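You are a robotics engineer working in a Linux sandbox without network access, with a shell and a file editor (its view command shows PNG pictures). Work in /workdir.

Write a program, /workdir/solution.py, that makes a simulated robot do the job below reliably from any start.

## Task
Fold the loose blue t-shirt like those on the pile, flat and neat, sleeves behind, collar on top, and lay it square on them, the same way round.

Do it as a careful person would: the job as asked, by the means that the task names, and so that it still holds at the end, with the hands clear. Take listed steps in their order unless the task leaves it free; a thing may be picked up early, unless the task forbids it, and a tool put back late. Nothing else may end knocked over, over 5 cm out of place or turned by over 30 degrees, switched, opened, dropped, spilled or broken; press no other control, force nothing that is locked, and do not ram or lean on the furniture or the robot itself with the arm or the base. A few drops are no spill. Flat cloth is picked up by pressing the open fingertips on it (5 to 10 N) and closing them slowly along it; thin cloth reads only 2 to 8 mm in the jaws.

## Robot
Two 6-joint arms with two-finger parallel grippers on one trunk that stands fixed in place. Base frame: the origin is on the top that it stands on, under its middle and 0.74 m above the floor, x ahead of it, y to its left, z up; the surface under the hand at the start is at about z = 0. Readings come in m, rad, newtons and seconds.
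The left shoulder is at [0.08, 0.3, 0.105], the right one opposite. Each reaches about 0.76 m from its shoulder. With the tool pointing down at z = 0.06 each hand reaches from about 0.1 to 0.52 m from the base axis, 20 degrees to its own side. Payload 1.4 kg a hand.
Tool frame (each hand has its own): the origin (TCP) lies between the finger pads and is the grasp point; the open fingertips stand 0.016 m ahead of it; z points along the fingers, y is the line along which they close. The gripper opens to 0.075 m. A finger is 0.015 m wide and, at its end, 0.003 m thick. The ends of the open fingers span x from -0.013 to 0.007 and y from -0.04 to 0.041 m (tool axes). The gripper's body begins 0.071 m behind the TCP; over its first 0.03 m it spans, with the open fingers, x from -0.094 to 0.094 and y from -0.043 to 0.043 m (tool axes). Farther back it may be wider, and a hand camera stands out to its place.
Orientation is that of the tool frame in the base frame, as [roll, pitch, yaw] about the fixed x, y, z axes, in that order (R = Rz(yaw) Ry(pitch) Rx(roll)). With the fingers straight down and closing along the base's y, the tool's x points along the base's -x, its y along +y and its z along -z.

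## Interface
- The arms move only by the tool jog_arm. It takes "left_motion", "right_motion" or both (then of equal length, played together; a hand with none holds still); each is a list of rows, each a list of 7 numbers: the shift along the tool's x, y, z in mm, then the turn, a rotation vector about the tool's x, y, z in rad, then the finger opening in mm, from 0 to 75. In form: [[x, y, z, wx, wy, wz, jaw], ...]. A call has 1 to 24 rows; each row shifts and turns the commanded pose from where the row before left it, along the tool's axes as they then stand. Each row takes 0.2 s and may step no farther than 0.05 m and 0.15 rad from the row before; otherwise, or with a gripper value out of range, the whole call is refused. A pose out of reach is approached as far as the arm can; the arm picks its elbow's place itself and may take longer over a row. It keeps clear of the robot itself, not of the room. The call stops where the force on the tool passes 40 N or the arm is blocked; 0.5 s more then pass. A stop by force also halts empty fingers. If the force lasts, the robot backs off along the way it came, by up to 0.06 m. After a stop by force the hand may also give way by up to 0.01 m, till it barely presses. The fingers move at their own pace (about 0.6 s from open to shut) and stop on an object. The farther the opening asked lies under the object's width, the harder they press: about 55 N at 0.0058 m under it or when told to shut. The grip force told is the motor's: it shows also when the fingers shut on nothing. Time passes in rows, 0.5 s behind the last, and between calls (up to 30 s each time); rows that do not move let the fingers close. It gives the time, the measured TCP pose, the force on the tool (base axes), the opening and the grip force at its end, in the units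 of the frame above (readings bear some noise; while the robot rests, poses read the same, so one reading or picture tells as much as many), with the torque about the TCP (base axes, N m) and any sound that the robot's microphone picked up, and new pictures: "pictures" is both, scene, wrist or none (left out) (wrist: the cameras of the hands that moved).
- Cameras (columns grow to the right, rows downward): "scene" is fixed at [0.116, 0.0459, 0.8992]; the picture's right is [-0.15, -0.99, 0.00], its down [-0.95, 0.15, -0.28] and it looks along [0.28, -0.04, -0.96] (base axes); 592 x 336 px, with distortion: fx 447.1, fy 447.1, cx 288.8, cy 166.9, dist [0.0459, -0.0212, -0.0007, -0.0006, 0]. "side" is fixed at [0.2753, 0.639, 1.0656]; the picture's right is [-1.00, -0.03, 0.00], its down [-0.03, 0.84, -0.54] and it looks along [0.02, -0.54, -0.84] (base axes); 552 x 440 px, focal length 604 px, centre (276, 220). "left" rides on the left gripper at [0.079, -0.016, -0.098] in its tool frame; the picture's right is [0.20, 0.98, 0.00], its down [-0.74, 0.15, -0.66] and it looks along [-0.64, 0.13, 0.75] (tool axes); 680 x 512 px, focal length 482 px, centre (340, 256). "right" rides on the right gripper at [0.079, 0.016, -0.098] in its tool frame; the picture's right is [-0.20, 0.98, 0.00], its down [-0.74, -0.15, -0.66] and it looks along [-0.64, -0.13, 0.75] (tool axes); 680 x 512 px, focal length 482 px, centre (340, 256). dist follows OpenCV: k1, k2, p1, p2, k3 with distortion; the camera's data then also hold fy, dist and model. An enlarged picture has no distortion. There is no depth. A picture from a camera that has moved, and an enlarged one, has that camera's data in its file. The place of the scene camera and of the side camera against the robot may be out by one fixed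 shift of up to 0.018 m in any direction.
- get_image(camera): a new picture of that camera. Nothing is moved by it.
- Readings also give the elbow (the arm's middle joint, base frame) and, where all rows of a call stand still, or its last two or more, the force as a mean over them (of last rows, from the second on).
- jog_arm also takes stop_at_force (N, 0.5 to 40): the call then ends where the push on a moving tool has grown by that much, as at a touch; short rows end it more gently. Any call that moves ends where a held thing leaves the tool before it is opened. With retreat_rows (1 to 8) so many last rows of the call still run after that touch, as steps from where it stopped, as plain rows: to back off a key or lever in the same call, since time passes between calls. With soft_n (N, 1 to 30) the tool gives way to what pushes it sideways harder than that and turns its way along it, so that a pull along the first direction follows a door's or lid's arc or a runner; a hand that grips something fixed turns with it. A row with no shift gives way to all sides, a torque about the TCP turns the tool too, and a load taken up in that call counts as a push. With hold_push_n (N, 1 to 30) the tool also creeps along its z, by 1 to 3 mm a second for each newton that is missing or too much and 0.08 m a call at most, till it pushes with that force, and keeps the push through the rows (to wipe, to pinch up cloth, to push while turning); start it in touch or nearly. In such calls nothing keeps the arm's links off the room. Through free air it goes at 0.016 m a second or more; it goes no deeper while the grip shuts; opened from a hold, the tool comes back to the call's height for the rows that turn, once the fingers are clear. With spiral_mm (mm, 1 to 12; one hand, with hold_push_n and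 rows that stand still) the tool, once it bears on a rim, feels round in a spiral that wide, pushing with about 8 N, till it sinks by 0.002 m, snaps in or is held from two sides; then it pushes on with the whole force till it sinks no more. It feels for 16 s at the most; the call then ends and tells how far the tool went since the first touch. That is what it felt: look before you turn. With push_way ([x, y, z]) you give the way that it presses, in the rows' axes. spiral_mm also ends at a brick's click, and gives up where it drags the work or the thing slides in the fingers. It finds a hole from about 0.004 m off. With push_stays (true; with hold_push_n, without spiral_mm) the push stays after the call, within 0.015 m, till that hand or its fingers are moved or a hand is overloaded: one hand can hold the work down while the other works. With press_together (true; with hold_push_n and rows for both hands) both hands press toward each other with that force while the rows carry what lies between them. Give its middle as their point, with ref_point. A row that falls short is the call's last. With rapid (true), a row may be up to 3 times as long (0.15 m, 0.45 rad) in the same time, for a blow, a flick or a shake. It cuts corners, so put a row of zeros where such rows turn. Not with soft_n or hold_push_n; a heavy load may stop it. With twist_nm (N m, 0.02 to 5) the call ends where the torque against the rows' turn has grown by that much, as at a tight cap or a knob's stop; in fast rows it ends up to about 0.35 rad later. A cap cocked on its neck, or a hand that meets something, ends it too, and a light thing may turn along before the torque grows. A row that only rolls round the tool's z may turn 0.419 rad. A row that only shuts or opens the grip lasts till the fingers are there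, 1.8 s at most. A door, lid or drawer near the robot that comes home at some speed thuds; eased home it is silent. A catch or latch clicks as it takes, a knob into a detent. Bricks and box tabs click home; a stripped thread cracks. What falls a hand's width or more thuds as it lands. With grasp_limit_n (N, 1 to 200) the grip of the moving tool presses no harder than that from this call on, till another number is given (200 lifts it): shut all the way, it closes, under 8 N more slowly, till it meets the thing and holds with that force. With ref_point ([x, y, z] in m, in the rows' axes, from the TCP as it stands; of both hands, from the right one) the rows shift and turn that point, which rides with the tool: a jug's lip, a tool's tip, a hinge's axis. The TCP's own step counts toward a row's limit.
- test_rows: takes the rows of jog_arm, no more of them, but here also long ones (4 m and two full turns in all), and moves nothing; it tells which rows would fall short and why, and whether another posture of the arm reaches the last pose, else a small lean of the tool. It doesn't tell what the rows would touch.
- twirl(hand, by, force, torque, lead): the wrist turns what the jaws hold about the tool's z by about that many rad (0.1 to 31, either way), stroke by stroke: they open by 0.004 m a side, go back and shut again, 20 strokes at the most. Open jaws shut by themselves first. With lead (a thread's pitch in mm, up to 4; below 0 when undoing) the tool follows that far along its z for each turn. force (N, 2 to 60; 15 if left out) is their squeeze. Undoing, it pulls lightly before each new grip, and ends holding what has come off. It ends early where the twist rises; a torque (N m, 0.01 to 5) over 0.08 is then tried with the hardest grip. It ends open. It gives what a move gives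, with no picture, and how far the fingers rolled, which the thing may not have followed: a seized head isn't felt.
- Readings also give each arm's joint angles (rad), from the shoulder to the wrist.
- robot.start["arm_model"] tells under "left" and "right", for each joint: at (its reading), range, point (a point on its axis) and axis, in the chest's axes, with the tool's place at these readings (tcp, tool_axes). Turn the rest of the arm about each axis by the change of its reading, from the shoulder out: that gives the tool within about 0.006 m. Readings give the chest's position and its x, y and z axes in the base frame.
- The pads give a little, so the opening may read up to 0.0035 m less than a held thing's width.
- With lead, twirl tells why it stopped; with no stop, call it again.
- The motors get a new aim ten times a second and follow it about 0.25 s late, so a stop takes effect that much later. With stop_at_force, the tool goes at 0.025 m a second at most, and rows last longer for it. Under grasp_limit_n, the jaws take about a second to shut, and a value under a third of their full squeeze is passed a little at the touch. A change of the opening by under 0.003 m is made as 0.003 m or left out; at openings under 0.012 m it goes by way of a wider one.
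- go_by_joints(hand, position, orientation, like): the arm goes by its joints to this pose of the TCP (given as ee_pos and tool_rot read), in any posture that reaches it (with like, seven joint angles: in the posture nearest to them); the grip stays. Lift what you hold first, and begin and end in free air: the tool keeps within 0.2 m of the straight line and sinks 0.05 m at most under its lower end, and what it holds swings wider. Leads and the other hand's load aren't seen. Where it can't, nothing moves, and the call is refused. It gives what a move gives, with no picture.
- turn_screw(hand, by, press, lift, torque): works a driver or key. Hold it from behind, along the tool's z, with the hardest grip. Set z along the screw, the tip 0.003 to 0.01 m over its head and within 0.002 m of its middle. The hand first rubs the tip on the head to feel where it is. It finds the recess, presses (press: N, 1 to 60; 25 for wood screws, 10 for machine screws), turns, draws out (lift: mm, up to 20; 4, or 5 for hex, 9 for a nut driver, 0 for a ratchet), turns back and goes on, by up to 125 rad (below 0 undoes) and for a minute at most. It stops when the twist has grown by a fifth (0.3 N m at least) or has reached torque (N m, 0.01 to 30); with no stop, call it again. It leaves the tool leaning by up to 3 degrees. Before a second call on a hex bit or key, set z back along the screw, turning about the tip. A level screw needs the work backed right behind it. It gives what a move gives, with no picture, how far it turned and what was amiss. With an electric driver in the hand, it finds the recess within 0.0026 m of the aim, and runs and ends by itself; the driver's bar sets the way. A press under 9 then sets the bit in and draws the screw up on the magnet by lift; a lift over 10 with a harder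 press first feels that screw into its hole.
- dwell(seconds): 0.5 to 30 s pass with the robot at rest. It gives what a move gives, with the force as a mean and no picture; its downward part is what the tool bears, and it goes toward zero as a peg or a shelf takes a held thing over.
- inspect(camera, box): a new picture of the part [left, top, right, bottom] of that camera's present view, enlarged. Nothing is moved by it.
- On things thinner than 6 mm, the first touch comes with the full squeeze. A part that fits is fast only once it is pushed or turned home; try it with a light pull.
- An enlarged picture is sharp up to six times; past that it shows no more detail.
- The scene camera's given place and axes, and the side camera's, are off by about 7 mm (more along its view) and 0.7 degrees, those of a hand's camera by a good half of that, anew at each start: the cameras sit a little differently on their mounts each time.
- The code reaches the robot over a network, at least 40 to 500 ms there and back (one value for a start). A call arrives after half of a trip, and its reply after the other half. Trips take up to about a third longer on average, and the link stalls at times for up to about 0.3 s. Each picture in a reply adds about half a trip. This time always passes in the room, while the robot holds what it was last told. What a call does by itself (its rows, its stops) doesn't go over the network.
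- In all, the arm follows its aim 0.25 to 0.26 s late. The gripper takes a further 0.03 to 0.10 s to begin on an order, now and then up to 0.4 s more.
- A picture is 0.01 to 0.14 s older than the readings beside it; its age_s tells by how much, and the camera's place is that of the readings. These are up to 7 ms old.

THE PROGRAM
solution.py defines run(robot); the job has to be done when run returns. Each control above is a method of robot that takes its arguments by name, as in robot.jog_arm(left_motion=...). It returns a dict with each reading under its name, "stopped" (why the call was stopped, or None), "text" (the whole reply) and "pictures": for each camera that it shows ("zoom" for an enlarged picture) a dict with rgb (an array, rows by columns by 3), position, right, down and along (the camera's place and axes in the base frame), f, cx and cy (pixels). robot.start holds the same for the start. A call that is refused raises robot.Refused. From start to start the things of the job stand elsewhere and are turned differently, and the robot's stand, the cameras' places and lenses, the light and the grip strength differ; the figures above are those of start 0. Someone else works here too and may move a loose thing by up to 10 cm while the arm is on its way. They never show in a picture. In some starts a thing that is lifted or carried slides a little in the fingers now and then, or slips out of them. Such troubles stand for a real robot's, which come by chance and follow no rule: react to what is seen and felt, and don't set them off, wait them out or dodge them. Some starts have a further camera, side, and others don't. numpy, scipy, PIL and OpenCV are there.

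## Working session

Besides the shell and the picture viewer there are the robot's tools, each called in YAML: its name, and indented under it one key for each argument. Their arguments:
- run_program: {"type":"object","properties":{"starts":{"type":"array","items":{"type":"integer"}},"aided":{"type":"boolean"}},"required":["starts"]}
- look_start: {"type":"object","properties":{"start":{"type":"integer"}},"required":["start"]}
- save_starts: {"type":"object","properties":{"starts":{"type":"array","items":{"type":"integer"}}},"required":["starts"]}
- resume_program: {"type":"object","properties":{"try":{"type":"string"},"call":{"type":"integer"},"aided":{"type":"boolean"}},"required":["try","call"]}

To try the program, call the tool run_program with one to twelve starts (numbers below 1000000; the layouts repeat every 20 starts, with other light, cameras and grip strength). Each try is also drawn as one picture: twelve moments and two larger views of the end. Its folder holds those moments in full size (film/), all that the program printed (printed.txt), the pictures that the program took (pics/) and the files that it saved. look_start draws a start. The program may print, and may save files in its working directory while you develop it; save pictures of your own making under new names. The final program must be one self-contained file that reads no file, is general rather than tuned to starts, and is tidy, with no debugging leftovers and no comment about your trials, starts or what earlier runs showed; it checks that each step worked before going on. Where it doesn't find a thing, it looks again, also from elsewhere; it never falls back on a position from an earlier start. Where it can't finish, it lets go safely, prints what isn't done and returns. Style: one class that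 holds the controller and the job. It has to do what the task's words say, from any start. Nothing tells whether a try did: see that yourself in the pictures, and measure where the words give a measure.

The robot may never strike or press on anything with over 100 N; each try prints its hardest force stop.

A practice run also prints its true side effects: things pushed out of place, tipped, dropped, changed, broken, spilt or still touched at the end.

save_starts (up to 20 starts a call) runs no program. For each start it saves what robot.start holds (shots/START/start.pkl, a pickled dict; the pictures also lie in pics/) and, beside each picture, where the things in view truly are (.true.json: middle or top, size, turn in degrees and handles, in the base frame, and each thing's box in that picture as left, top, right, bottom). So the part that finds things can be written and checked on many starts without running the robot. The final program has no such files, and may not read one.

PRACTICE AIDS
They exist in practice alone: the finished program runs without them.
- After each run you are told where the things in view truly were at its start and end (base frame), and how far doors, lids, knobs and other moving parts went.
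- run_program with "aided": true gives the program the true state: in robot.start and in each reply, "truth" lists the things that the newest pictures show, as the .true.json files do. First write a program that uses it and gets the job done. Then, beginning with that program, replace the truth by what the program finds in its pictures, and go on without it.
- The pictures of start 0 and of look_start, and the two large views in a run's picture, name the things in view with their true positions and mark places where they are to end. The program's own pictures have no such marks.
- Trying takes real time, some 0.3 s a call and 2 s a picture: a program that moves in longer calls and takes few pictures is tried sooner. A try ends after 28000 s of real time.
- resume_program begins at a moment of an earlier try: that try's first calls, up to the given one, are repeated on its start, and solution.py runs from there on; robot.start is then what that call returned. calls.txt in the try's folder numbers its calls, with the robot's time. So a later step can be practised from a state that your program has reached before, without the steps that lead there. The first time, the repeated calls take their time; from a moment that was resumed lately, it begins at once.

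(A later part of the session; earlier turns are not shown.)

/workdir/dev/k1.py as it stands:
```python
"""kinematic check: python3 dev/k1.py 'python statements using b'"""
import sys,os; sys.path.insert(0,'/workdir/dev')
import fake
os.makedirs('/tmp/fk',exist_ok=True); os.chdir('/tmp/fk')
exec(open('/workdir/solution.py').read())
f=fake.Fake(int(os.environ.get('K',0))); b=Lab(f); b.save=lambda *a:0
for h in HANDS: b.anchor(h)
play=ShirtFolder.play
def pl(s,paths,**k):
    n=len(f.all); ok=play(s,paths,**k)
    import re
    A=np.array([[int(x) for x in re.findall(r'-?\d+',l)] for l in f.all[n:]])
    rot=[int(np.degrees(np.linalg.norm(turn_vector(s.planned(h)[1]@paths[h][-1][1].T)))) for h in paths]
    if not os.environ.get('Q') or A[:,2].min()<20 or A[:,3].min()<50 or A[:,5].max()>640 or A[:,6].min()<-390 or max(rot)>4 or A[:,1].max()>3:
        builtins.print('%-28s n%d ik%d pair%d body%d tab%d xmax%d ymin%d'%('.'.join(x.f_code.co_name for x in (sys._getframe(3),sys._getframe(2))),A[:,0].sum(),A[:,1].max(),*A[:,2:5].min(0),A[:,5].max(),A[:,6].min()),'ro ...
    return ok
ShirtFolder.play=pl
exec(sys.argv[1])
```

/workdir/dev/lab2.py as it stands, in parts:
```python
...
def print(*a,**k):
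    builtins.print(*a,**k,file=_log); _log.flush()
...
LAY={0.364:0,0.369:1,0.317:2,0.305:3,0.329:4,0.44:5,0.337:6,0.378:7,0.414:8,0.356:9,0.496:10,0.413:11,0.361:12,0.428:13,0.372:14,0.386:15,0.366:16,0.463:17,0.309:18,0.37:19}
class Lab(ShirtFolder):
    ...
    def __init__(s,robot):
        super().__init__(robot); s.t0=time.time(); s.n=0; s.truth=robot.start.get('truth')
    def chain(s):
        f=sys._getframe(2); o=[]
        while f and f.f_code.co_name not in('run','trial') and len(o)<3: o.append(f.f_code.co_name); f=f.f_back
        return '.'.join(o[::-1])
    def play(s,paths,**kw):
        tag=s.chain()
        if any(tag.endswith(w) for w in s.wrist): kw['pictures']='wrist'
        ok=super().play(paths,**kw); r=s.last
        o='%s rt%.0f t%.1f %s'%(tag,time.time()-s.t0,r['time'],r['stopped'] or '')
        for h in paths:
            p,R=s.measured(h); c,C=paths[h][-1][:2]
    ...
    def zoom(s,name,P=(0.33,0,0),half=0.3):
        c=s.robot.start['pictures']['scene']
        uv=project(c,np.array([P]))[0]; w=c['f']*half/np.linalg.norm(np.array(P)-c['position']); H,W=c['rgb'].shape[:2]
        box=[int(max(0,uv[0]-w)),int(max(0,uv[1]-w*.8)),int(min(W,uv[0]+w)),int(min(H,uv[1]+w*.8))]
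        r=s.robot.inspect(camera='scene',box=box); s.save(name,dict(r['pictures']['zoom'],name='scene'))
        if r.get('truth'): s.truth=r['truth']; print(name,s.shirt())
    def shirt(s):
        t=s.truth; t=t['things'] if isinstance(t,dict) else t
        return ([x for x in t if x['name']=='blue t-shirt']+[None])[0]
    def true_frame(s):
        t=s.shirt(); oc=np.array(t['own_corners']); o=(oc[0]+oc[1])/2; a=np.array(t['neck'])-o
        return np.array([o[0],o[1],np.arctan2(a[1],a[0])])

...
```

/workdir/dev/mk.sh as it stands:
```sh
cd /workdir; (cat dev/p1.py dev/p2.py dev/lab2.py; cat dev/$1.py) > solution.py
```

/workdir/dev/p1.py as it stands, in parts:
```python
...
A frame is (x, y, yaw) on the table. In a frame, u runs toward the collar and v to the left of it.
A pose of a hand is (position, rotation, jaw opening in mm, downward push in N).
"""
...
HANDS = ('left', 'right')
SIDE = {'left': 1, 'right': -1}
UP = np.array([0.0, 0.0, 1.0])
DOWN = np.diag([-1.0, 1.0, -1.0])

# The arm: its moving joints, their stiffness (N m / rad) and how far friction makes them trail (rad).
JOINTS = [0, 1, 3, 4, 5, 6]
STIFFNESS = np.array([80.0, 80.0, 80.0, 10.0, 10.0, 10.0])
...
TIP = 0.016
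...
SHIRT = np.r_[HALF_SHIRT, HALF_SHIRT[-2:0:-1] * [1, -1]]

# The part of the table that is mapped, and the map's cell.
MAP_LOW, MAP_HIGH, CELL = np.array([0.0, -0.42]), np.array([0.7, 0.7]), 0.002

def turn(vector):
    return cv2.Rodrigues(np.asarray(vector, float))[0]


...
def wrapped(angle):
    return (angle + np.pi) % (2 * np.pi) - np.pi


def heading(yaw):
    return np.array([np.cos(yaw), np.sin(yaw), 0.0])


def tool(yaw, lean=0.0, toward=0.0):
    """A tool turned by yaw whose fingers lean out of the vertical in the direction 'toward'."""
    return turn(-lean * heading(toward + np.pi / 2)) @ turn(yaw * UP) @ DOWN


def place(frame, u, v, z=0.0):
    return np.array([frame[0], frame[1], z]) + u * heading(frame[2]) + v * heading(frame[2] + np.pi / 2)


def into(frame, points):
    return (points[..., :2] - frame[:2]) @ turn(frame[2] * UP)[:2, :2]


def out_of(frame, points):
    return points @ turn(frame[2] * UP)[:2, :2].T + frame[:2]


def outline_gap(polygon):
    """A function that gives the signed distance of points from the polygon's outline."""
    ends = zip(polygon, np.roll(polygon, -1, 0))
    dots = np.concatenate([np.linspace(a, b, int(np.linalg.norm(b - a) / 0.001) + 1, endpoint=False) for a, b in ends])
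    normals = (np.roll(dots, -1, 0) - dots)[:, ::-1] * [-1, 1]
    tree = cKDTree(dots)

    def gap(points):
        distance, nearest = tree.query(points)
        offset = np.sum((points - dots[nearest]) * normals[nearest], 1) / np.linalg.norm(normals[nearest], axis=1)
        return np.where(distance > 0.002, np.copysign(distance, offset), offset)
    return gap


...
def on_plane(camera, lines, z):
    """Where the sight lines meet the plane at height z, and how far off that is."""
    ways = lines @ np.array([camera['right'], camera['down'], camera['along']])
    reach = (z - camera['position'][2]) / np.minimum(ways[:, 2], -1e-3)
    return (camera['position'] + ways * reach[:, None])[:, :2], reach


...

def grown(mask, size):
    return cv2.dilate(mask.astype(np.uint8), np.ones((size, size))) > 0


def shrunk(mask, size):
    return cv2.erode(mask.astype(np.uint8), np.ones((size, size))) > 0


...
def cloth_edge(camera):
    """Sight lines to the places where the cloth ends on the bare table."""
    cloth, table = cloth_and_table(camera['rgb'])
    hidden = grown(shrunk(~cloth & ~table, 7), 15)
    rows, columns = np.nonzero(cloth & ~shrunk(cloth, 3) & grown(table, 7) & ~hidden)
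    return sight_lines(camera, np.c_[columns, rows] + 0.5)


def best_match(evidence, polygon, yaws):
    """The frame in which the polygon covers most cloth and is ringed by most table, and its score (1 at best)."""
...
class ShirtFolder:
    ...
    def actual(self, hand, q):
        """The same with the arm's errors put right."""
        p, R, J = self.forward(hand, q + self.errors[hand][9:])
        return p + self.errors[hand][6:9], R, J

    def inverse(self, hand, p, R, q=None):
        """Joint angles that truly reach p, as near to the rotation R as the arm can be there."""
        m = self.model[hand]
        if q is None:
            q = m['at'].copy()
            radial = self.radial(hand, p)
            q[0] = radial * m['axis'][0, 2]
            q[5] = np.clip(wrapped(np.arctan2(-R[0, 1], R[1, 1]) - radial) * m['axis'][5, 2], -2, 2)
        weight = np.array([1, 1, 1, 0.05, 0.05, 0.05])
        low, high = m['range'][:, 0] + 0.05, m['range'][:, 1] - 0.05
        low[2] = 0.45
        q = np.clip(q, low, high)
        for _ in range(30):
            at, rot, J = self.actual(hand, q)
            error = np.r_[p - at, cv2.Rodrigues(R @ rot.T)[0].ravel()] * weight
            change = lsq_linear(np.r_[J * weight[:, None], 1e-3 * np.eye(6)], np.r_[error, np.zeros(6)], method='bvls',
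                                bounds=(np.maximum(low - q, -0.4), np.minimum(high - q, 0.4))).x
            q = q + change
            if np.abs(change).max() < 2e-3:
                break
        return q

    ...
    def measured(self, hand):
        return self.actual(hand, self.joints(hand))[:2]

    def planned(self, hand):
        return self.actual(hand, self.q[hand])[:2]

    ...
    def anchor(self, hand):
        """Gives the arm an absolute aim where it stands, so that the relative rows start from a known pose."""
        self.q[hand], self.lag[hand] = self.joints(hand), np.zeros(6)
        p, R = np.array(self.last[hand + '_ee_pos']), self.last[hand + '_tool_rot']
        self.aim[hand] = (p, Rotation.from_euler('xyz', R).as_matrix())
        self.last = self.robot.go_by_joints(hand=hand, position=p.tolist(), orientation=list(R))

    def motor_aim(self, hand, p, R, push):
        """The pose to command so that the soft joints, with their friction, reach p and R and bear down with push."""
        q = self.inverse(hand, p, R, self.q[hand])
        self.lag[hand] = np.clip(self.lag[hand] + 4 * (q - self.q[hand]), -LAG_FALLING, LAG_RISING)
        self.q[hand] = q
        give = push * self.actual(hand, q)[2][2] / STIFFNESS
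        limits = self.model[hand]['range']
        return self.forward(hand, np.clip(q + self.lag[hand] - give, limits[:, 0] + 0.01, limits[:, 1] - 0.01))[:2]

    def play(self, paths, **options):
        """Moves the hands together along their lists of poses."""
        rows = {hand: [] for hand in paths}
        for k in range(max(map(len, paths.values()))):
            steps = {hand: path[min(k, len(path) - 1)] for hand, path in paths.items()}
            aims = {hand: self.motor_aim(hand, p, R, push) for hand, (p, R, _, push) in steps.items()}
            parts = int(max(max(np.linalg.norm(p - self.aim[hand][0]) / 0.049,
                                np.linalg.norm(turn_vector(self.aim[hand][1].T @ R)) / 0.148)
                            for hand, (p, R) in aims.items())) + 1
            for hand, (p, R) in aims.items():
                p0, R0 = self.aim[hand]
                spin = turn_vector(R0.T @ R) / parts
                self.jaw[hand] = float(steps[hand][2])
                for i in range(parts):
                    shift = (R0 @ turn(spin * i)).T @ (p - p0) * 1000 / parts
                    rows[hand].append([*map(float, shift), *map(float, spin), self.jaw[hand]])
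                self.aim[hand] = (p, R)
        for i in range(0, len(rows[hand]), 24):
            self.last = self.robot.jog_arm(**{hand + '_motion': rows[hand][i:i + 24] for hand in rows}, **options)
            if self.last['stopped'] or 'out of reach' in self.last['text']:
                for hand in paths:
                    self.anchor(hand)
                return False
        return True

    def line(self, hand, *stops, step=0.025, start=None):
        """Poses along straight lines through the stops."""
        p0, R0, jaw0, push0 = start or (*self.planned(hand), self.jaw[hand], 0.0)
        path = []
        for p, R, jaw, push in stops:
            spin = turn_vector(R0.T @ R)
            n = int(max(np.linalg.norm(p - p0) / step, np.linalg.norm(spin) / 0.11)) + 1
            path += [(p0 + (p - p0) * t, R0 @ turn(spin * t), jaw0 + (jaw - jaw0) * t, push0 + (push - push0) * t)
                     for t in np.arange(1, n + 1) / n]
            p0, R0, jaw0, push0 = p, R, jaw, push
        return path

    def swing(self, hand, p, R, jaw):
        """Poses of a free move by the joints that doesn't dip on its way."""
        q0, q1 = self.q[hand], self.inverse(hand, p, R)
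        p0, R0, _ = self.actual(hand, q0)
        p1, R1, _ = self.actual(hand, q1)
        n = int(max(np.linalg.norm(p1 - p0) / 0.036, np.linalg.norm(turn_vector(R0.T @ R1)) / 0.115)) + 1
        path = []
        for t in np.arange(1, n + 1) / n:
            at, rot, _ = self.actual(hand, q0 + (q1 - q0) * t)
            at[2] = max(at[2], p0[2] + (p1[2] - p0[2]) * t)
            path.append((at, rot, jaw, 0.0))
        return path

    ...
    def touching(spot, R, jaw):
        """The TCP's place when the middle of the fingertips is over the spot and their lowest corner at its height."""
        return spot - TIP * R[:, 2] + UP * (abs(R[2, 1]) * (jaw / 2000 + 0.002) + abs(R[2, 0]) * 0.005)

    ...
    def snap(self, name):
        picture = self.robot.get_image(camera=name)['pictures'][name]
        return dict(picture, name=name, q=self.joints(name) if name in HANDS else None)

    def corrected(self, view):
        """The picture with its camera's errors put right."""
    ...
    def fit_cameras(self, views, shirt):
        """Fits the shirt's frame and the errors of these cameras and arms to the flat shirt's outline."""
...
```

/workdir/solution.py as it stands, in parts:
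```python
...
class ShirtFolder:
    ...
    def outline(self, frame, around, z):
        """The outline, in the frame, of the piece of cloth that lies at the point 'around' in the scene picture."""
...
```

```bash
cd /workdir; python3 - <<'EOF'
s=open('dev/p1.py').read()
s=s.replace("A pose of a hand is (position, rotation, jaw opening in mm, downward push in N).","A pose of a hand is (position, rotation, jaw opening in mm, force that it exerts in N).")
s=s.replace("DOWN = np.diag([-1.0, 1.0, -1.0])\n","DOWN = np.diag([-1.0, 1.0, -1.0])\nFREE = np.zeros(3)\n")
s=s.replace("        low[2] = 0.45\n","        low[2], high[3] = 0.6, 1.38\n")
s=s.replace("def motor_aim(self, hand, p, R, push):","def motor_aim(self, hand, p, R, force):")
s=s.replace("reach p and R and bear down with push.","reach p and R and exert the force.")
s=s.replace("give = push * self.actual(hand, q)[2][2] / STIFFNESS","give = force @ self.actual(hand, q)[2][:3] / STIFFNESS")
s=s.replace("q + self.lag[hand] - give","q + self.lag[hand] + give")
s=s.replace("self.motor_aim(hand, p, R, push) for hand, (p, R, _, push)","self.motor_aim(hand, p, R, force) for hand, (p, R, _, force)")
s=s.replace("push0","force0").replace("jaw, push in stops","jaw, force in stops").replace("(push - force0)","(force - force0)").replace("= p, R, jaw, push","= p, R, jaw, force")
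s=s.replace("self.jaw[hand], 0.0)","self.jaw[hand], FREE)").replace("(at, rot, jaw, 0.0)","(at, rot, jaw, FREE)")
s=s.replace('''# The part of the table''','''FOLDED = np.array([0.229, 0.189])
FOLD_LINE = 0.094

# The part of the table''')
s=s.replace("MAP_LOW, MAP_HIGH, CELL = np.array([0.0, -0.42]), np.array([0.7, 0.7]), 0.002","MAP_LOW, MAP_HIGH, CELL = np.array([0.0, -0.42]), np.array([0.74, 0.76]), 0.002")
s=s.replace('''def outline_gap(''','''def box(size):
    return np.array([(-1, -1), (-1, 1), (1, 1), (1, -1)]) * size / 2


def apart(a, b):
    """The gap between two convex polygons; below zero where they overlap."""
    edges = np.r_[a - np.roll(a, 1, 0), b - np.roll(b, 1, 0)]
    normals = edges[:, ::-1] * [1, -1] / np.linalg.norm(edges, axis=1)[:, None]
    on_a, on_b = a @ normals.T, b @ normals.T
    return max((on_a.min(0) - on_b.max(0)).max(), (on_b.min(0) - on_a.max(0)).max())


def outline_gap(''')
s=s.replace('''def grown(''','''def map_points(mask):
    return np.argwhere(mask) * CELL + MAP_LOW


def map_mask(polygon):
    mask = np.zeros([len(np.arange(a, b, CELL)) for a, b in zip(MAP_LOW, MAP_HIGH)], np.uint8)
    return cv2.fillPoly(mask, [np.round((polygon - MAP_LOW) / CELL)[:, ::-1].astype(np.int32)], 1) > 0


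def grown(''')
open('dev/p1.py','w').write(s)
EOF
cat > dev/p2.py <<'EOF'

    def find_shirt(self, cut=SHIRT, yaws=np.radians(np.arange(-180, 180, 6))):
        """The frame of a shirt of this outline in the scene picture, its score and its edge in that frame."""
        view = self.snap('scene')
        frame, score = best_match(self.evidence(view, 0.003), cut - [0.25, 0], yaws)
        frame[:2] = place(frame, -0.25, 0)[:2]
        return (*self.fit_outline(view, frame, cut), score)

    def fit_outline(self, view, frame, cut):
        gap = outline_gap(cut)
        points = on_plane(self.corrected(view), cloth_edge(view), 0.003)[0]
        near = points[np.abs(gap(into(frame, points))) < 0.03]
        fit = least_squares(lambda x: np.r_[gap(into(x, near)), 0.1 * (x - frame)], frame,
                            loss='cauchy', f_scale=0.005, x_scale=0.01)
        return fit.x, into(fit.x, points)

    def look_down(self, spot):
        """Pictures from the left hand's camera above the spot, with the fingers first here and then there in them."""
        radial = self.radial('left', spot)
        R = tool(radial + np.pi / 2, 0.7, radial - np.pi / 2)
        views = []
        for aside, jaw in ((0.035, 0), (0.0, 75)):
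            self.go({'left': (np.array([spot[0], spot[1], 0.18]) + aside * heading(radial + np.pi / 2), R, jaw)})
            views.append(self.snap('left'))
        return views

    def see_folded(self, spot, z, beside=None):
        """A folded shirt near the spot: its frame, its size and how well it fills that rectangle. None if there is none."""
        evidence = sum(self.evidence(view, z) for view in self.look_down(spot))
        cloth = evidence > 0.3
        if beside is not None:
            cloth &= ~map_mask(out_of(beside, box(FOLDED + 0.035)))
        shapes = cv2.findContours(grown(shrunk(cloth, 3), 3).astype(np.uint8), cv2.RETR_EXTERNAL, cv2.CHAIN_APPROX_NONE)[0]
        shapes = [(shape[:, 0, ::-1] * CELL + MAP_LOW).astype(np.float32) for shape in shapes]
        shapes = [shape for shape in shapes if cv2.contourArea(shape) > 0.012]
        if not shapes:
            return None
        shape = max(shapes, key=lambda shape: cv2.pointPolygonTest(shape, (float(spot[0]), float(spot[1])), True))
        middle, size, angle = cv2.minAreaRect(shape)
        frame = np.array([*middle, np.radians(angle)])
        printed = into(frame, map_points(shrunk(map_mask(cv2.convexHull(shape)[:, 0]), 9) & (evidence < -0.3)))
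        if not len(printed):
            return None
        quarters = int(np.round(np.arctan2(*-printed.mean(0)[::-1]) / (np.pi / 2)))
        frame[2] = wrapped(frame[2] + quarters * np.pi / 2)
        return frame, np.roll(size, quarters), cv2.contourArea(shape) / np.prod(size)

    def find_folded(self, spot, z, beside=None):
        """The same, looked at again until the camera is over its middle."""
        for _ in range(3):
            found = self.see_folded(spot, z, beside)
            if found is None or np.linalg.norm(found[0][:2] - spot[:2]) < 0.03:
                break
            spot = found[0]
        return found

    # Handling

    def go(self, goals):
        """Swings the hands to (position, rotation, jaw)."""
        return self.play({hand: self.swing(hand, *goal) for hand, goal in goals.items()})

    def park(self, *hands):
        rest = {'left': (np.array([0.22, 0.47, 0.15]), tool(0.8, 0.2, 0.8), 75),
                'right': (np.array([0.3, -0.3, 0.13]), tool(0.0, 0.1, 0.0), 75)}
        self.go({hand: rest[hand] for hand in hands})

    def tip(self, hand):
        """The spot on the table under the fingertips."""
        p, R = self.measured(hand)
        return (p + TIP * R[:, 2]) * [1, 1, 0]

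    def hover(self, spots, height=0.05):
        """Brings the fingertips over their spots; spots: hand -> (spot, rotation, jaw)."""
        return self.go({hand: (self.touching(spot, R, jaw) + height * UP, R, jaw) for hand, (spot, R, jaw) in spots.items()})

    def press(self, spots, push):
        paths = {}
        for hand, (spot, R, jaw) in spots.items():
            p = self.touching(spot, R, jaw)
            paths[hand] = self.line(hand, (p + 0.01 * UP, R, jaw, FREE), (p, R, jaw, FREE)) + [(p, R, jaw, -push * UP)] * 2
        return self.play(paths)

    def rise(self, hands, height=0.07):
        poses = {hand: self.planned(hand) for hand in hands}
        return self.play({hand: [(p, R, self.jaw[hand], FREE)] + self.line(hand, (p + height * UP, R, self.jaw[hand], FREE))
                          for hand, (p, R) in poses.items()})

    def rub(self, spots, push, friction=0.6):
        """Poses that press the fingertips along a list of (spot, rotation, jaw), against the friction."""
        path = []
        for (before, _, _), (spot, R, jaw) in zip(spots, spots[1:]):
            way = (spot - before) / max(np.linalg.norm(spot - before), 0.004)
            path.append((self.touching(spot, R, jaw), R, jaw, push * (friction * way - UP)))
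        return path

    def slide_shirt(self, start, goal):
        """Slides the flat shirt over the table under both hands."""
        holds, spots = {}, {}
        for hand in HANDS:
            v = 0.135 * SIDE[hand]
            ahead = (place(goal, 0.25, v) - place(start, 0.25, v))[0]
            holds[hand] = (0.24 + 0.08 * np.clip(ahead / 0.05, -1, 1), v)
            spot = place(start, *holds[hand], 0.002)
            spots[hand] = (spot, tool(start[2], 0.3 * (spot[0] > 0.45), start[2]), 40)
        self.hover(spots)
        self.press(spots, 4)
        way = max(np.linalg.norm(place(goal, *hold) - place(start, *hold)) for hold in holds.values())
        steps = np.linspace(0, 1, int(way / 0.015) + 3)
        self.play({hand: self.rub([(place(start + (goal - start) * t, u, v + 0.002 * SIDE[hand] * min(1, 3 * t), 0.002),
                                    turn((goal[2] - start[2]) * t * UP) @ spots[hand][1], 40) for t in steps], 4)
                   for hand, (u, v) in holds.items()})
        self.rise(HANDS)

    def calibrate(self, shirt):
        """Looks at the flat shirt with both hands' cameras and finds the errors of arms and cameras from its outline."""
        views = [self.snap('scene')]
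        for hand in HANDS:
            side = SIDE[hand]
            for u, v, yaw, lean, toward in ((0.12, 0.12, -0.9, 0.1, -0.9), (0.38, 0.18, -2.1, 0.2, -0.8),
                                            (0.33, 0.2, -1.57, 0.2, -1.2)):
                self.go({hand: (place(shirt, u, side * v, 0.125), tool(side * yaw, lean, side * toward), 75)})
                views.append(self.snap(hand))
            self.park(hand)
        return self.fit_cameras(views, shirt)

    def holds(self, hand, least=0.0006):
        return self.last[hand + '_gripper_width'] > least

    def pinch(self, grips, push=2.5, height=0.04):
        """Pinches up edges of cloth; grips: hand -> (spot of the inner finger, way to the outer one, rotation, jaw).

        The inner finger stays on its spot while the outer one sweeps the edge toward it. What the friction has held
        the hand back by is measured and made up for before the outer finger meets the edge.
        """
        lead = {hand: np.zeros(3) for hand in grips}

        def spot(hand, width):
            inner, outward = grips[hand][:2]
            return inner + outward * width / 2000 + lead[hand]

        def sweep(hand, widths):
            _, outward, R, _ = grips[hand]
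            return [(self.touching(spot(hand, width), R, width), R, width, -push * (UP + 0.9 * outward * (width > 0)))
                    for width in widths]

        spots = {hand: (spot(hand, jaw), R, jaw) for hand, (_, _, R, jaw) in grips.items()}
        self.hover(spots, height)
        if not (self.press(spots, push) and
                self.play({hand: sweep(hand, jaw - np.array([0, 6, 12, 12])) for hand, (_, _, _, jaw) in grips.items()})):
            return []
        for hand in grips:
            lead[hand] = np.clip((spot(hand, self.jaw[hand]) - self.tip(hand)) * [0.8, 0.8, 0], -0.012, 0.012)
        self.play({hand: sweep(hand, [*np.linspace(self.jaw[hand], 0, 7), 0, 0]) for hand in grips})
        return [hand for hand in grips if self.holds(hand, 0.0013)]

    def let_go(self, ways, wipe=0.02, jaw=30, lift=0.07):
        """Opens the jaws and wipes the pinched edge out along the way given for each hand."""
        paths = {}
        for hand, way in ways.items():
            p, R = self.planned(hand)
            paths[hand] = [(p, R, width, FREE) for width in (14, jaw, jaw)] + self.line(
                hand, (p + wipe * way + 0.006 * UP, R, jaw, FREE), (p + (wipe + 0.005) * way + lift * UP, R, jaw, FREE),
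                step=0.02, start=(p, R, jaw, FREE))
        self.play(paths)

    def fold_side(self, hand, shirt, depth=0.024, tilt=0.18, push=2.5, fold=0.104):
        """Takes the sleeve by its cuff and lays it, with that side of the body, over the back."""
        side = SIDE[hand]
        cuff = SHIRT[3] + 0.75 * (SHIRT[4] - SHIRT[3])
        ahead, across = heading(shirt[2]), side * heading(shirt[2] + np.pi / 2)
        outward = heading(shirt[2] + side * (np.pi / 2 + 0.55))

        def rotation(t):
            yaw = shirt[2] + side * 0.55 * (1 - t)
            return tool(yaw, tilt * (1 - t), yaw - side * np.pi / 2)

        spot = place(shirt, cuff[0], side * cuff[1], -0.001) - depth * outward
        for attempt in range(3):
            if self.pinch({hand: (spot - 0.004 * attempt * outward, outward, rotation(0), 44 + 4 * attempt)}, push + attempt):
                break
            self.let_go({hand: outward}, wipe=0.005, lift=0.04)
        start = self.tip(hand)
        bite = (spot - start) @ outward
        end = place(shirt, cuff[0] + 0.022, side * (2 * fold - cuff[1] + 0.012 + bite), 0.018 if side > 0 else 0.024)
        path = []
        for angle in np.linspace(0, np.pi, 17):
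            t = (1 - np.cos(angle)) / 2
            tip = start + (end - start) * t + (0.045 * UP - 0.03 * ahead) * np.sin(angle)
            path.append((tip - TIP * rotation(t)[:, 2], rotation(t), 0, FREE))
        self.play({hand: path})
        self.let_go({hand: -across})
        self.park(hand)

    def fold_half(self, strip, edge, push=2.5, depth=0.026, tilt=0.0, jaw=44, inset=0.018, lean=0.48, yaw=0.4, end_yaw=0.0,
                  pull=0.11, height=0.11, end_z=0.038, end_lean=0.2, spread=0.004, wipe=0.012):
        """Takes both shoulders and lays them on the hem."""
        def rotation(hand, frame, forward, splay):
            inward = frame[2] - SIDE[hand] * np.pi / 2
            return turn(-forward * heading(frame[2] + np.pi / 2)) @ tool(inward + SIDE[hand] * splay, lean, inward)

        ahead, grips = heading(strip[2]), {}
        for hand, side in SIDE.items():
            flank = edge[(np.abs(edge[:, 0] - 0.4) < 0.015) & (np.abs(side * edge[:, 1] - FOLD_LINE) < 0.03), 1]
            v = np.median(flank) - side * inset * 0.4
            shoulder = edge[(np.abs(edge[:, 0] - 0.43) < 0.025) & (np.abs(edge[:, 1] - v + side * 0.004) < 0.005), 0]
            outward = heading(strip[2] + side * yaw)
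            grips[hand] = (place(strip, min(np.median(shoulder), 0.438), v, -0.001) - depth * outward, outward)
        empty = list(HANDS)
        for attempt in range(3):
            held = self.pinch({hand: (grips[hand][0] - 0.004 * attempt * grips[hand][1], grips[hand][1],
                                      rotation(hand, strip, -tilt, yaw), jaw + 4 * attempt) for hand in empty}, push + attempt)
            empty = [hand for hand in empty if hand not in held]
            if not empty:
                break
            self.let_go({hand: ahead for hand in empty}, wipe=0.005, lift=0.04)
        start = {hand: self.tip(hand) for hand in HANDS}

        def pulled(hand, t):
            R = rotation(hand, strip, 0.45 * t, yaw)
            return start[hand] + pull * t * ahead + 0.025 * min(1, 4 * t) * UP - TIP * R[:, 2], R, 0, FREE

        self.play({hand: [pulled(hand, t) for t in np.linspace(0, 1, 10)] for hand in HANDS})
        lower = self.fit_outline(self.snap('scene'), np.r_[place(strip, pull + 0.1, 0)[:2], strip[2]],
                                 box(np.array([0.2, 2 * FOLD_LINE - 0.01])) + [[0, 0], [0, 0], [0.1, 0], [0.1, 0]])[0]
        self.note('lower', lower, np.r_[place(strip, pull + 0.1, 0)[:2], strip[2]])
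        paths = {hand: [] for hand in HANDS}
        for hand, side in SIDE.items():
            u, v = into(strip, start[hand])
            far = start[hand] + pull * ahead + 0.025 * UP
            near = place(lower, 0.437 - u - 0.1, v + side * spread, end_z)
            for angle in np.linspace(0, np.pi, 21)[1:]:
                t = (1 - np.cos(angle)) / 2
                R = rotation(hand, strip + (lower - strip) * t, 0.45 + (end_lean - 0.45) * t + 0.2 * np.sin(angle),
                             yaw + (end_yaw - yaw) * t)
                paths[hand].append((far + (near - far) * t + height * np.sin(angle) * UP - TIP * R[:, 2], R, 0, FREE))
        self.play(paths)
        self.let_go({hand: -heading(lower[2]) for hand in HANDS}, wipe=wipe, lift=0.06)
        self.park('right')
        return np.r_[place(lower, 0, 0)[:2], lower[2] + np.pi]

    def shove(self, frames, push=3.0, z=0.006):
        """Slides and turns the folded shirt through these frames under the left hand's open fingertips."""
        radials = [self.radial('left', frame) for frame in frames]
        yaw = np.mean([radial - frame[2] for radial, frame in zip(radials, frames)])
        reach = max(np.hypot(*(frame - self.model['left']['point'][0])[:2]) for frame in frames)
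        lean = np.clip(3 * (reach - 0.42), 0, 0.5)
        spots = [(place(frame, 0, 0, z), tool(frame[2] + yaw, lean, frame[2] + yaw), 75) for frame in frames]
        self.hover({'left': spots[0]}, 0.06)
        self.press({'left': spots[0]}, push)
        self.play({'left': self.rub(spots + spots[-1:], push)})
        self.rise(['left'])

    @staticmethod
    def route(start, goal):
        """Frames from start to goal that swing out round the pile."""
        middle = np.array([goal[0], 0.7 * start[1] + 0.3 * goal[1], (start[2] + goal[2]) / 2])
        steps = int(max(np.linalg.norm((goal - start)[:2]) / 0.015, abs(goal[2] - start[2]) / 0.1)) + 3
        return [(1 - t) ** 2 * start + 2 * t * (1 - t) * middle + t ** 2 * goal for t in np.linspace(0, 1, steps)]

    @staticmethod
    def plan_drag(pile, grip, trail=0.17):
        """Where the folded shirt has to wait so that, drawn by the grip, it trails onto the pile.

        Gives that frame, the point that the shirt swivels about at the end of the drag, and the swivel's angle.
        """
        forward = grip / np.linalg.norm(grip)
        pivot = grip - trail * forward
        for swivel in np.arange(0, 1.3, 0.03):
            yaw = pile[2] - swivel
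            frame = np.r_[out_of(pile, pivot) - out_of(np.array([0, 0, yaw]), pivot), yaw]
            while apart(out_of(frame, box(FOLDED)), out_of(pile, box(FOLDED))) < 0.04:
                frame[:2] = out_of(frame, -0.005 * forward)
            if out_of(frame, box(FOLDED))[:, 0].max() < 0.645:
                break
        return frame, pivot, swivel

    def drag(self, bundle, size, pile, grip, trail=0.17, depth=0.035, tilt=0.18, height=0.085, short=0.0):
        """Pinches the folded shirt near a corner, draws it up onto the pile and lets go."""
        forward = grip / np.linalg.norm(grip)
        bearing = np.arctan2(forward[1], forward[0])
        outward = heading(bundle[2] + bearing)
        rim = forward * np.min(size / 2 / np.abs(forward)) - 0.008 * forward
        R = tool(bundle[2] + bearing - np.pi / 2, tilt, bundle[2] + bearing + np.pi)
        self.pinch({'left': (place(bundle, *rim, -0.001) - depth * outward, outward, R, 66)}, 3.0, 0.07)
        start = self.tip('left')
        held = into(bundle, start)
        pivot = grip - trail * forward
        swivel = wrapped(pile[2] - bundle[2])
        frames = [np.r_[out_of(pile, pivot) - out_of(np.array([0, 0, yaw]), pivot), yaw]
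                  for yaw in pile[2] - swivel * np.linspace(1, 0, int(abs(swivel) / 0.08) + 1)]
        frames = [bundle + (np.r_[frames[0][:2], bundle[2]] - bundle) * t for t in np.linspace(0, 1, 19)[:-1]] + frames
        spots = np.array([place(frame, *(held - short * forward)) for frame in frames]); spots[0] = start
        way = np.r_[0, np.cumsum(np.linalg.norm(np.diff(spots, axis=0), axis=1))]
        lifts = np.interp(way, [0, 0.03, 0.07, way[-1] - 0.08, way[-1]], [0, 0.06, height, height, 0.062])
        path = []
        for frame, spot, z in zip(frames, spots, lifts):
            yaw = frame[2] + bearing - np.pi / 2
            R = turn(yaw * UP) @ turn([-0.1, 0, 0]) @ turn([0, 0.2 * min(1, z / 0.06), 0]) @ DOWN
            path.append((spot + z * UP - TIP * R[:, 2], R, 0, FREE))
        self.play({'left': path[:1] + self.line('left', *path[1:], step=0.02, start=path[0])})
        self.let_go({'left': heading(pile[2] + bearing)}, wipe=0.012, jaw=40, lift=0.09)

    def note(self, *words):
        pass
EOF
python3 - <<'EOF'
s=open('/workdir/dev/lab2.py').read()
s=s.replace("s.truth=robot.start.get('truth')\n","""s.truth=robot.start.get('truth')
        jog=robot.jog_arm
        class Rb:
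            def __getattr__(_,k): return getattr(robot,k)
            def jog_arm(_,**k):
                r=jog(**k)
                if r['stopped'] or 'out of reach' in r['text']: print('STOP',r['stopped'],[(np.round(r[h+'_joint angles'],2),r[h+'_contact_force']) for h in HANDS if h+'_motion' in k],r['text'][-200:] if not r['stopped'] else '')
                return r
        s.robot=Rb()
    def note(s,*a): print(*a)
""")
open('/workdir/dev/lab2.py','w').write(s)
EOF
cat > dev/e18.py <<'EOF'
def trial(robot):
    b=Lab(robot); k=LAY[b.shirt()['centre'][0]]
    H={0:dict(),1:dict(yaw=0.25),2:dict(yaw=0.6),3:dict(push=4),5:dict(),7:dict(end_yaw=-0.3),8:dict(depth=0.02,jaw=40),9:dict(yaw=0.25,tilt=0.05),
       10:dict(yaw=0.6,end_yaw=-0.3),12:dict(push=1.5),13:dict(inset=0.03),17:dict(depth=0.032,jaw=50)}[k]
    g=np.array([-0.105,0.088]) if k not in (2,5,12) else np.array([-0.05,0.088])
    print(H,g)
    for h in HANDS: b.anchor(h)
    b.park(*HANDS)
    S,edge,score=b.find_shirt(); print(S,score,b.true_frame())
    B=np.array([0.08,0.02,0.0])
    b.slide_shirt(S,B); b.park(*HANDS)
    b.zoom('flat'); S,edge,score=b.find_shirt(); print(S,score,b.true_frame())
    S,q=b.calibrate(S); print('cal',S,np.array(q))
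    near=S[2]+np.radians(np.arange(-24,25,6))
    b.fold_side('left',S); S1,edge,score=b.find_shirt(np.minimum(SHIRT,[1,FOLD_LINE]),near); print('after left',S1,score)
    b.fold_side('right',S1); S2,edge,score=b.find_shirt(np.clip(SHIRT,[-1,-FOLD_LINE],[1,FOLD_LINE]),near); print('after right',S2,score)
    b.zoom('sides')
    b.wrist=('fold_half.pinch','fold_half')
    C=b.fold_half(S2,edge,**H); b.wrist=()
    found=b.find_folded(C,0.012); print('bundle',found)
    pile=b.find_folded(np.array([0.27,0.45]),0.032); print('pile',pile); b.zoom('half',P=(0.3,0,0),half=0.24)
    if found is None or found[2]<0.85 or found[1].max()>0.27: return
    pile=pile[0]; stage,pivot,sw=b.plan_drag(pile,g); print('stage',stage,sw); C=found[0]
    for i in range(5):
        e=wrapped(stage[2]-C[2]); goal=np.r_[stage[:2],C[2]+e]
        if abs(e)>0.5: goal=np.r_[0.32,0.05,C[2]+e]
        elif abs(e)<0.06 and np.linalg.norm((stage-C)[:2])<0.015: break
        b.shove(b.route(C,goal),push=3 if k%2 else 5); found=b.find_folded(goal,0.012,pile); print('shoved',goal,found); C=found[0]
    b.zoom('staged',P=(0.42,0.22,0),half=0.24)
    b.wrist=('drag.pinch','drag')
    b.drag(C,found[1],pile,g); b.wrist=()
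    print('end',b.see_folded(pile,0.05)); b.go({'left':(np.array([0.3,0.1,0.14]),tool(-0.6,0.1,-0.6),44)}); b.zoom('laid',P=(0.28,0.42,0),half=0.24)
EOF
sh dev/mk.sh e18; Q=1 python3 dev/k1.py "
S=np.array([0.08,0.02,0]); b.park(*HANDS); b.fold_side('left',S); b.fold_side('right',S)
cut=np.clip(SHIRT,[-1,-FOLD_LINE],[1,FOLD_LINE]); edge=np.concatenate([np.linspace(a,c,100) for a,c in zip(cut,np.roll(cut,-1,0))])
b.fit_outline=lambda v,fr,c:(fr,0)
for H in (dict(),dict(yaw=0.25,tilt=0.05),dict(yaw=0.6,end_yaw=-0.3)):
    builtins.print(H); b.park(*HANDS); C=b.fold_half(S,edge,**H); b.look_down(C)
for k,p in enumerate(np.load('/workdir/dev/piles.npy')):
  for g in ([-0.105,0.088],[-0.05,0.088]):
    g=np.array(g); st,pv,sw=b.plan_drag(p,g); r=b.route(np.r_[0.32,0.05,st[2]],st)
    builtins.print(k,st,'sw%.0f'%np.degrees(sw),'clear %.3f'%min(apart(out_of(x,box(FOLDED)),out_of(p,box(FOLDED))) for x in r),end=' | ' if g[0]<-0.1 else '\n')
"
```

```text
fold_side.let_go             n9 ik0 pair185 body152 tab98 xmax552 ymin-111 rot [9]
<module>.fold_side           n17 ik0 pair303 body160 tab78 xmax541 ymin-345 rot [8]
fold_side.let_go             n9 ik0 pair285 body170 tab90 xmax539 ymin-345 rot [10]
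{}
<module>.fold_half           n20 ik0 pair53 body80 tab50 xmax620 ymin-398 rot [0, 0]
fold_half.let_go             n7 ik0 pair55 body63 tab57 xmax263 ymin-408 rot [0, 0]
park.go                      n15 ik0 pair67 body78 tab131 xmax444 ymin-396 rot [0]
{'yaw': 0.25, 'tilt': 0.05}
<module>.fold_half           n20 ik0 pair51 body80 tab51 xmax614 ymin-398 rot [0, 0]
fold_half.let_go             n7 ik0 pair58 body64 tab57 xmax265 ymin-408 rot [0, 0]
park.go                      n15 ik0 pair70 body78 tab131 xmax444 ymin-396 rot [0]
{'yaw': 0.6, 'end_yaw': -0.3}
fold_half.pinch              n9 ik0 pair51 body177 tab26 xmax642 ymin-345 rot [0, 0]
<module>.fold_half           n10 ik0 pair56 body177 tab24 xmax646 ymin-345 rot [0, 0]
<module>.fold_half           n20 ik0 pair51 body100 tab50 xmax631 ymin-406 rot [0, 0]
fold_half.let_go             n7 ik0 pair55 body87 tab58 xmax245 ymin-416 rot [0, 0]
park.go                      n17 ik0 pair64 body78 tab132 xmax444 ymin-404 rot [0]
0 [0.51  0.344 0.159] sw19 clear 0.042 | 0 [0.46  0.354 0.489] sw0 clear 0.041
1 [0.514 0.281 0.045] sw3 clear 0.043 | 1 [0.389 0.277 0.105] sw0 clear 0.041
2 [0.516 0.366 0.099] sw22 clear 0.041 | 2 [0.479 0.387 0.489] sw0 clear 0.041
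3 [ 0.523  0.291 -0.063] sw9 clear 0.043 | 3 [0.427 0.3   0.087] sw0 clear 0.041
4 [ 0.467  0.05  -0.436] sw0 clear 0.041 | 4 [ 0.338  0.108 -0.436] sw0 clear 0.041
5 [0.517 0.288 0.099] sw10 clear 0.042 | 5 [0.43  0.284 0.279] sw0 clear 0.041
6 [ 0.506  0.129 -0.244] sw0 clear 0.043 | 6 [ 0.368  0.161 -0.244] sw0 clear 0.041
7 [0.513 0.38  0.146] sw21 clear 0.044 | 7 [0.466 0.396 0.506] sw0 clear 0.041
8 [ 0.488  0.215 -0.105] sw0 clear 0.043 | 8 [ 0.347  0.227 -0.105] sw0 clear 0.041
9 [ 0.507  0.196 -0.248] sw17 clear 0.044 | 9 [0.456 0.225 0.052] sw0 clear 0.041
10 [ 0.38   0.13  -0.559] sw0 clear 0.043 | 10 [ 0.259  0.203 -0.559] sw0 clear 0.041
11 [ 0.528  0.19  -0.008] sw15 clear 0.041 | 11 [0.466 0.201 0.262] sw0 clear 0.041
12 [ 0.505  0.3   -0.286] sw46 clear 0.040 | 12 [0.516 0.329 0.164] sw21 clear 0.040
13 [0.5   0.26  0.017] sw0 clear 0.043 | 13 [0.359 0.255 0.017] sw0 clear 0.041
14 [0.519 0.164 0.034] sw12 clear 0.040 | 14 [0.442 0.166 0.244] sw0 clear 0.041
15 [0.519 0.298 0.122] sw12 clear 0.040 | 15 [0.442 0.294 0.332] sw0 clear 0.041
16 [ 0.403  0.106 -0.506] sw0 clear 0.043 | 16 [ 0.279  0.172 -0.506] sw0 clear 0.041
17 [ 0.517  0.223 -0.125] sw5 clear 0.043 | 17 [ 0.403  0.239 -0.035] sw0 clear 0.041
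18 [0.512 0.33  0.077] sw9 clear 0.043 | 18 [0.416 0.326 0.227] sw0 clear 0.041
19 [ 0.524  0.199 -0.017] sw0 clear 0.043 | 19 [ 0.383  0.199 -0.017] sw0 clear 0.041
```

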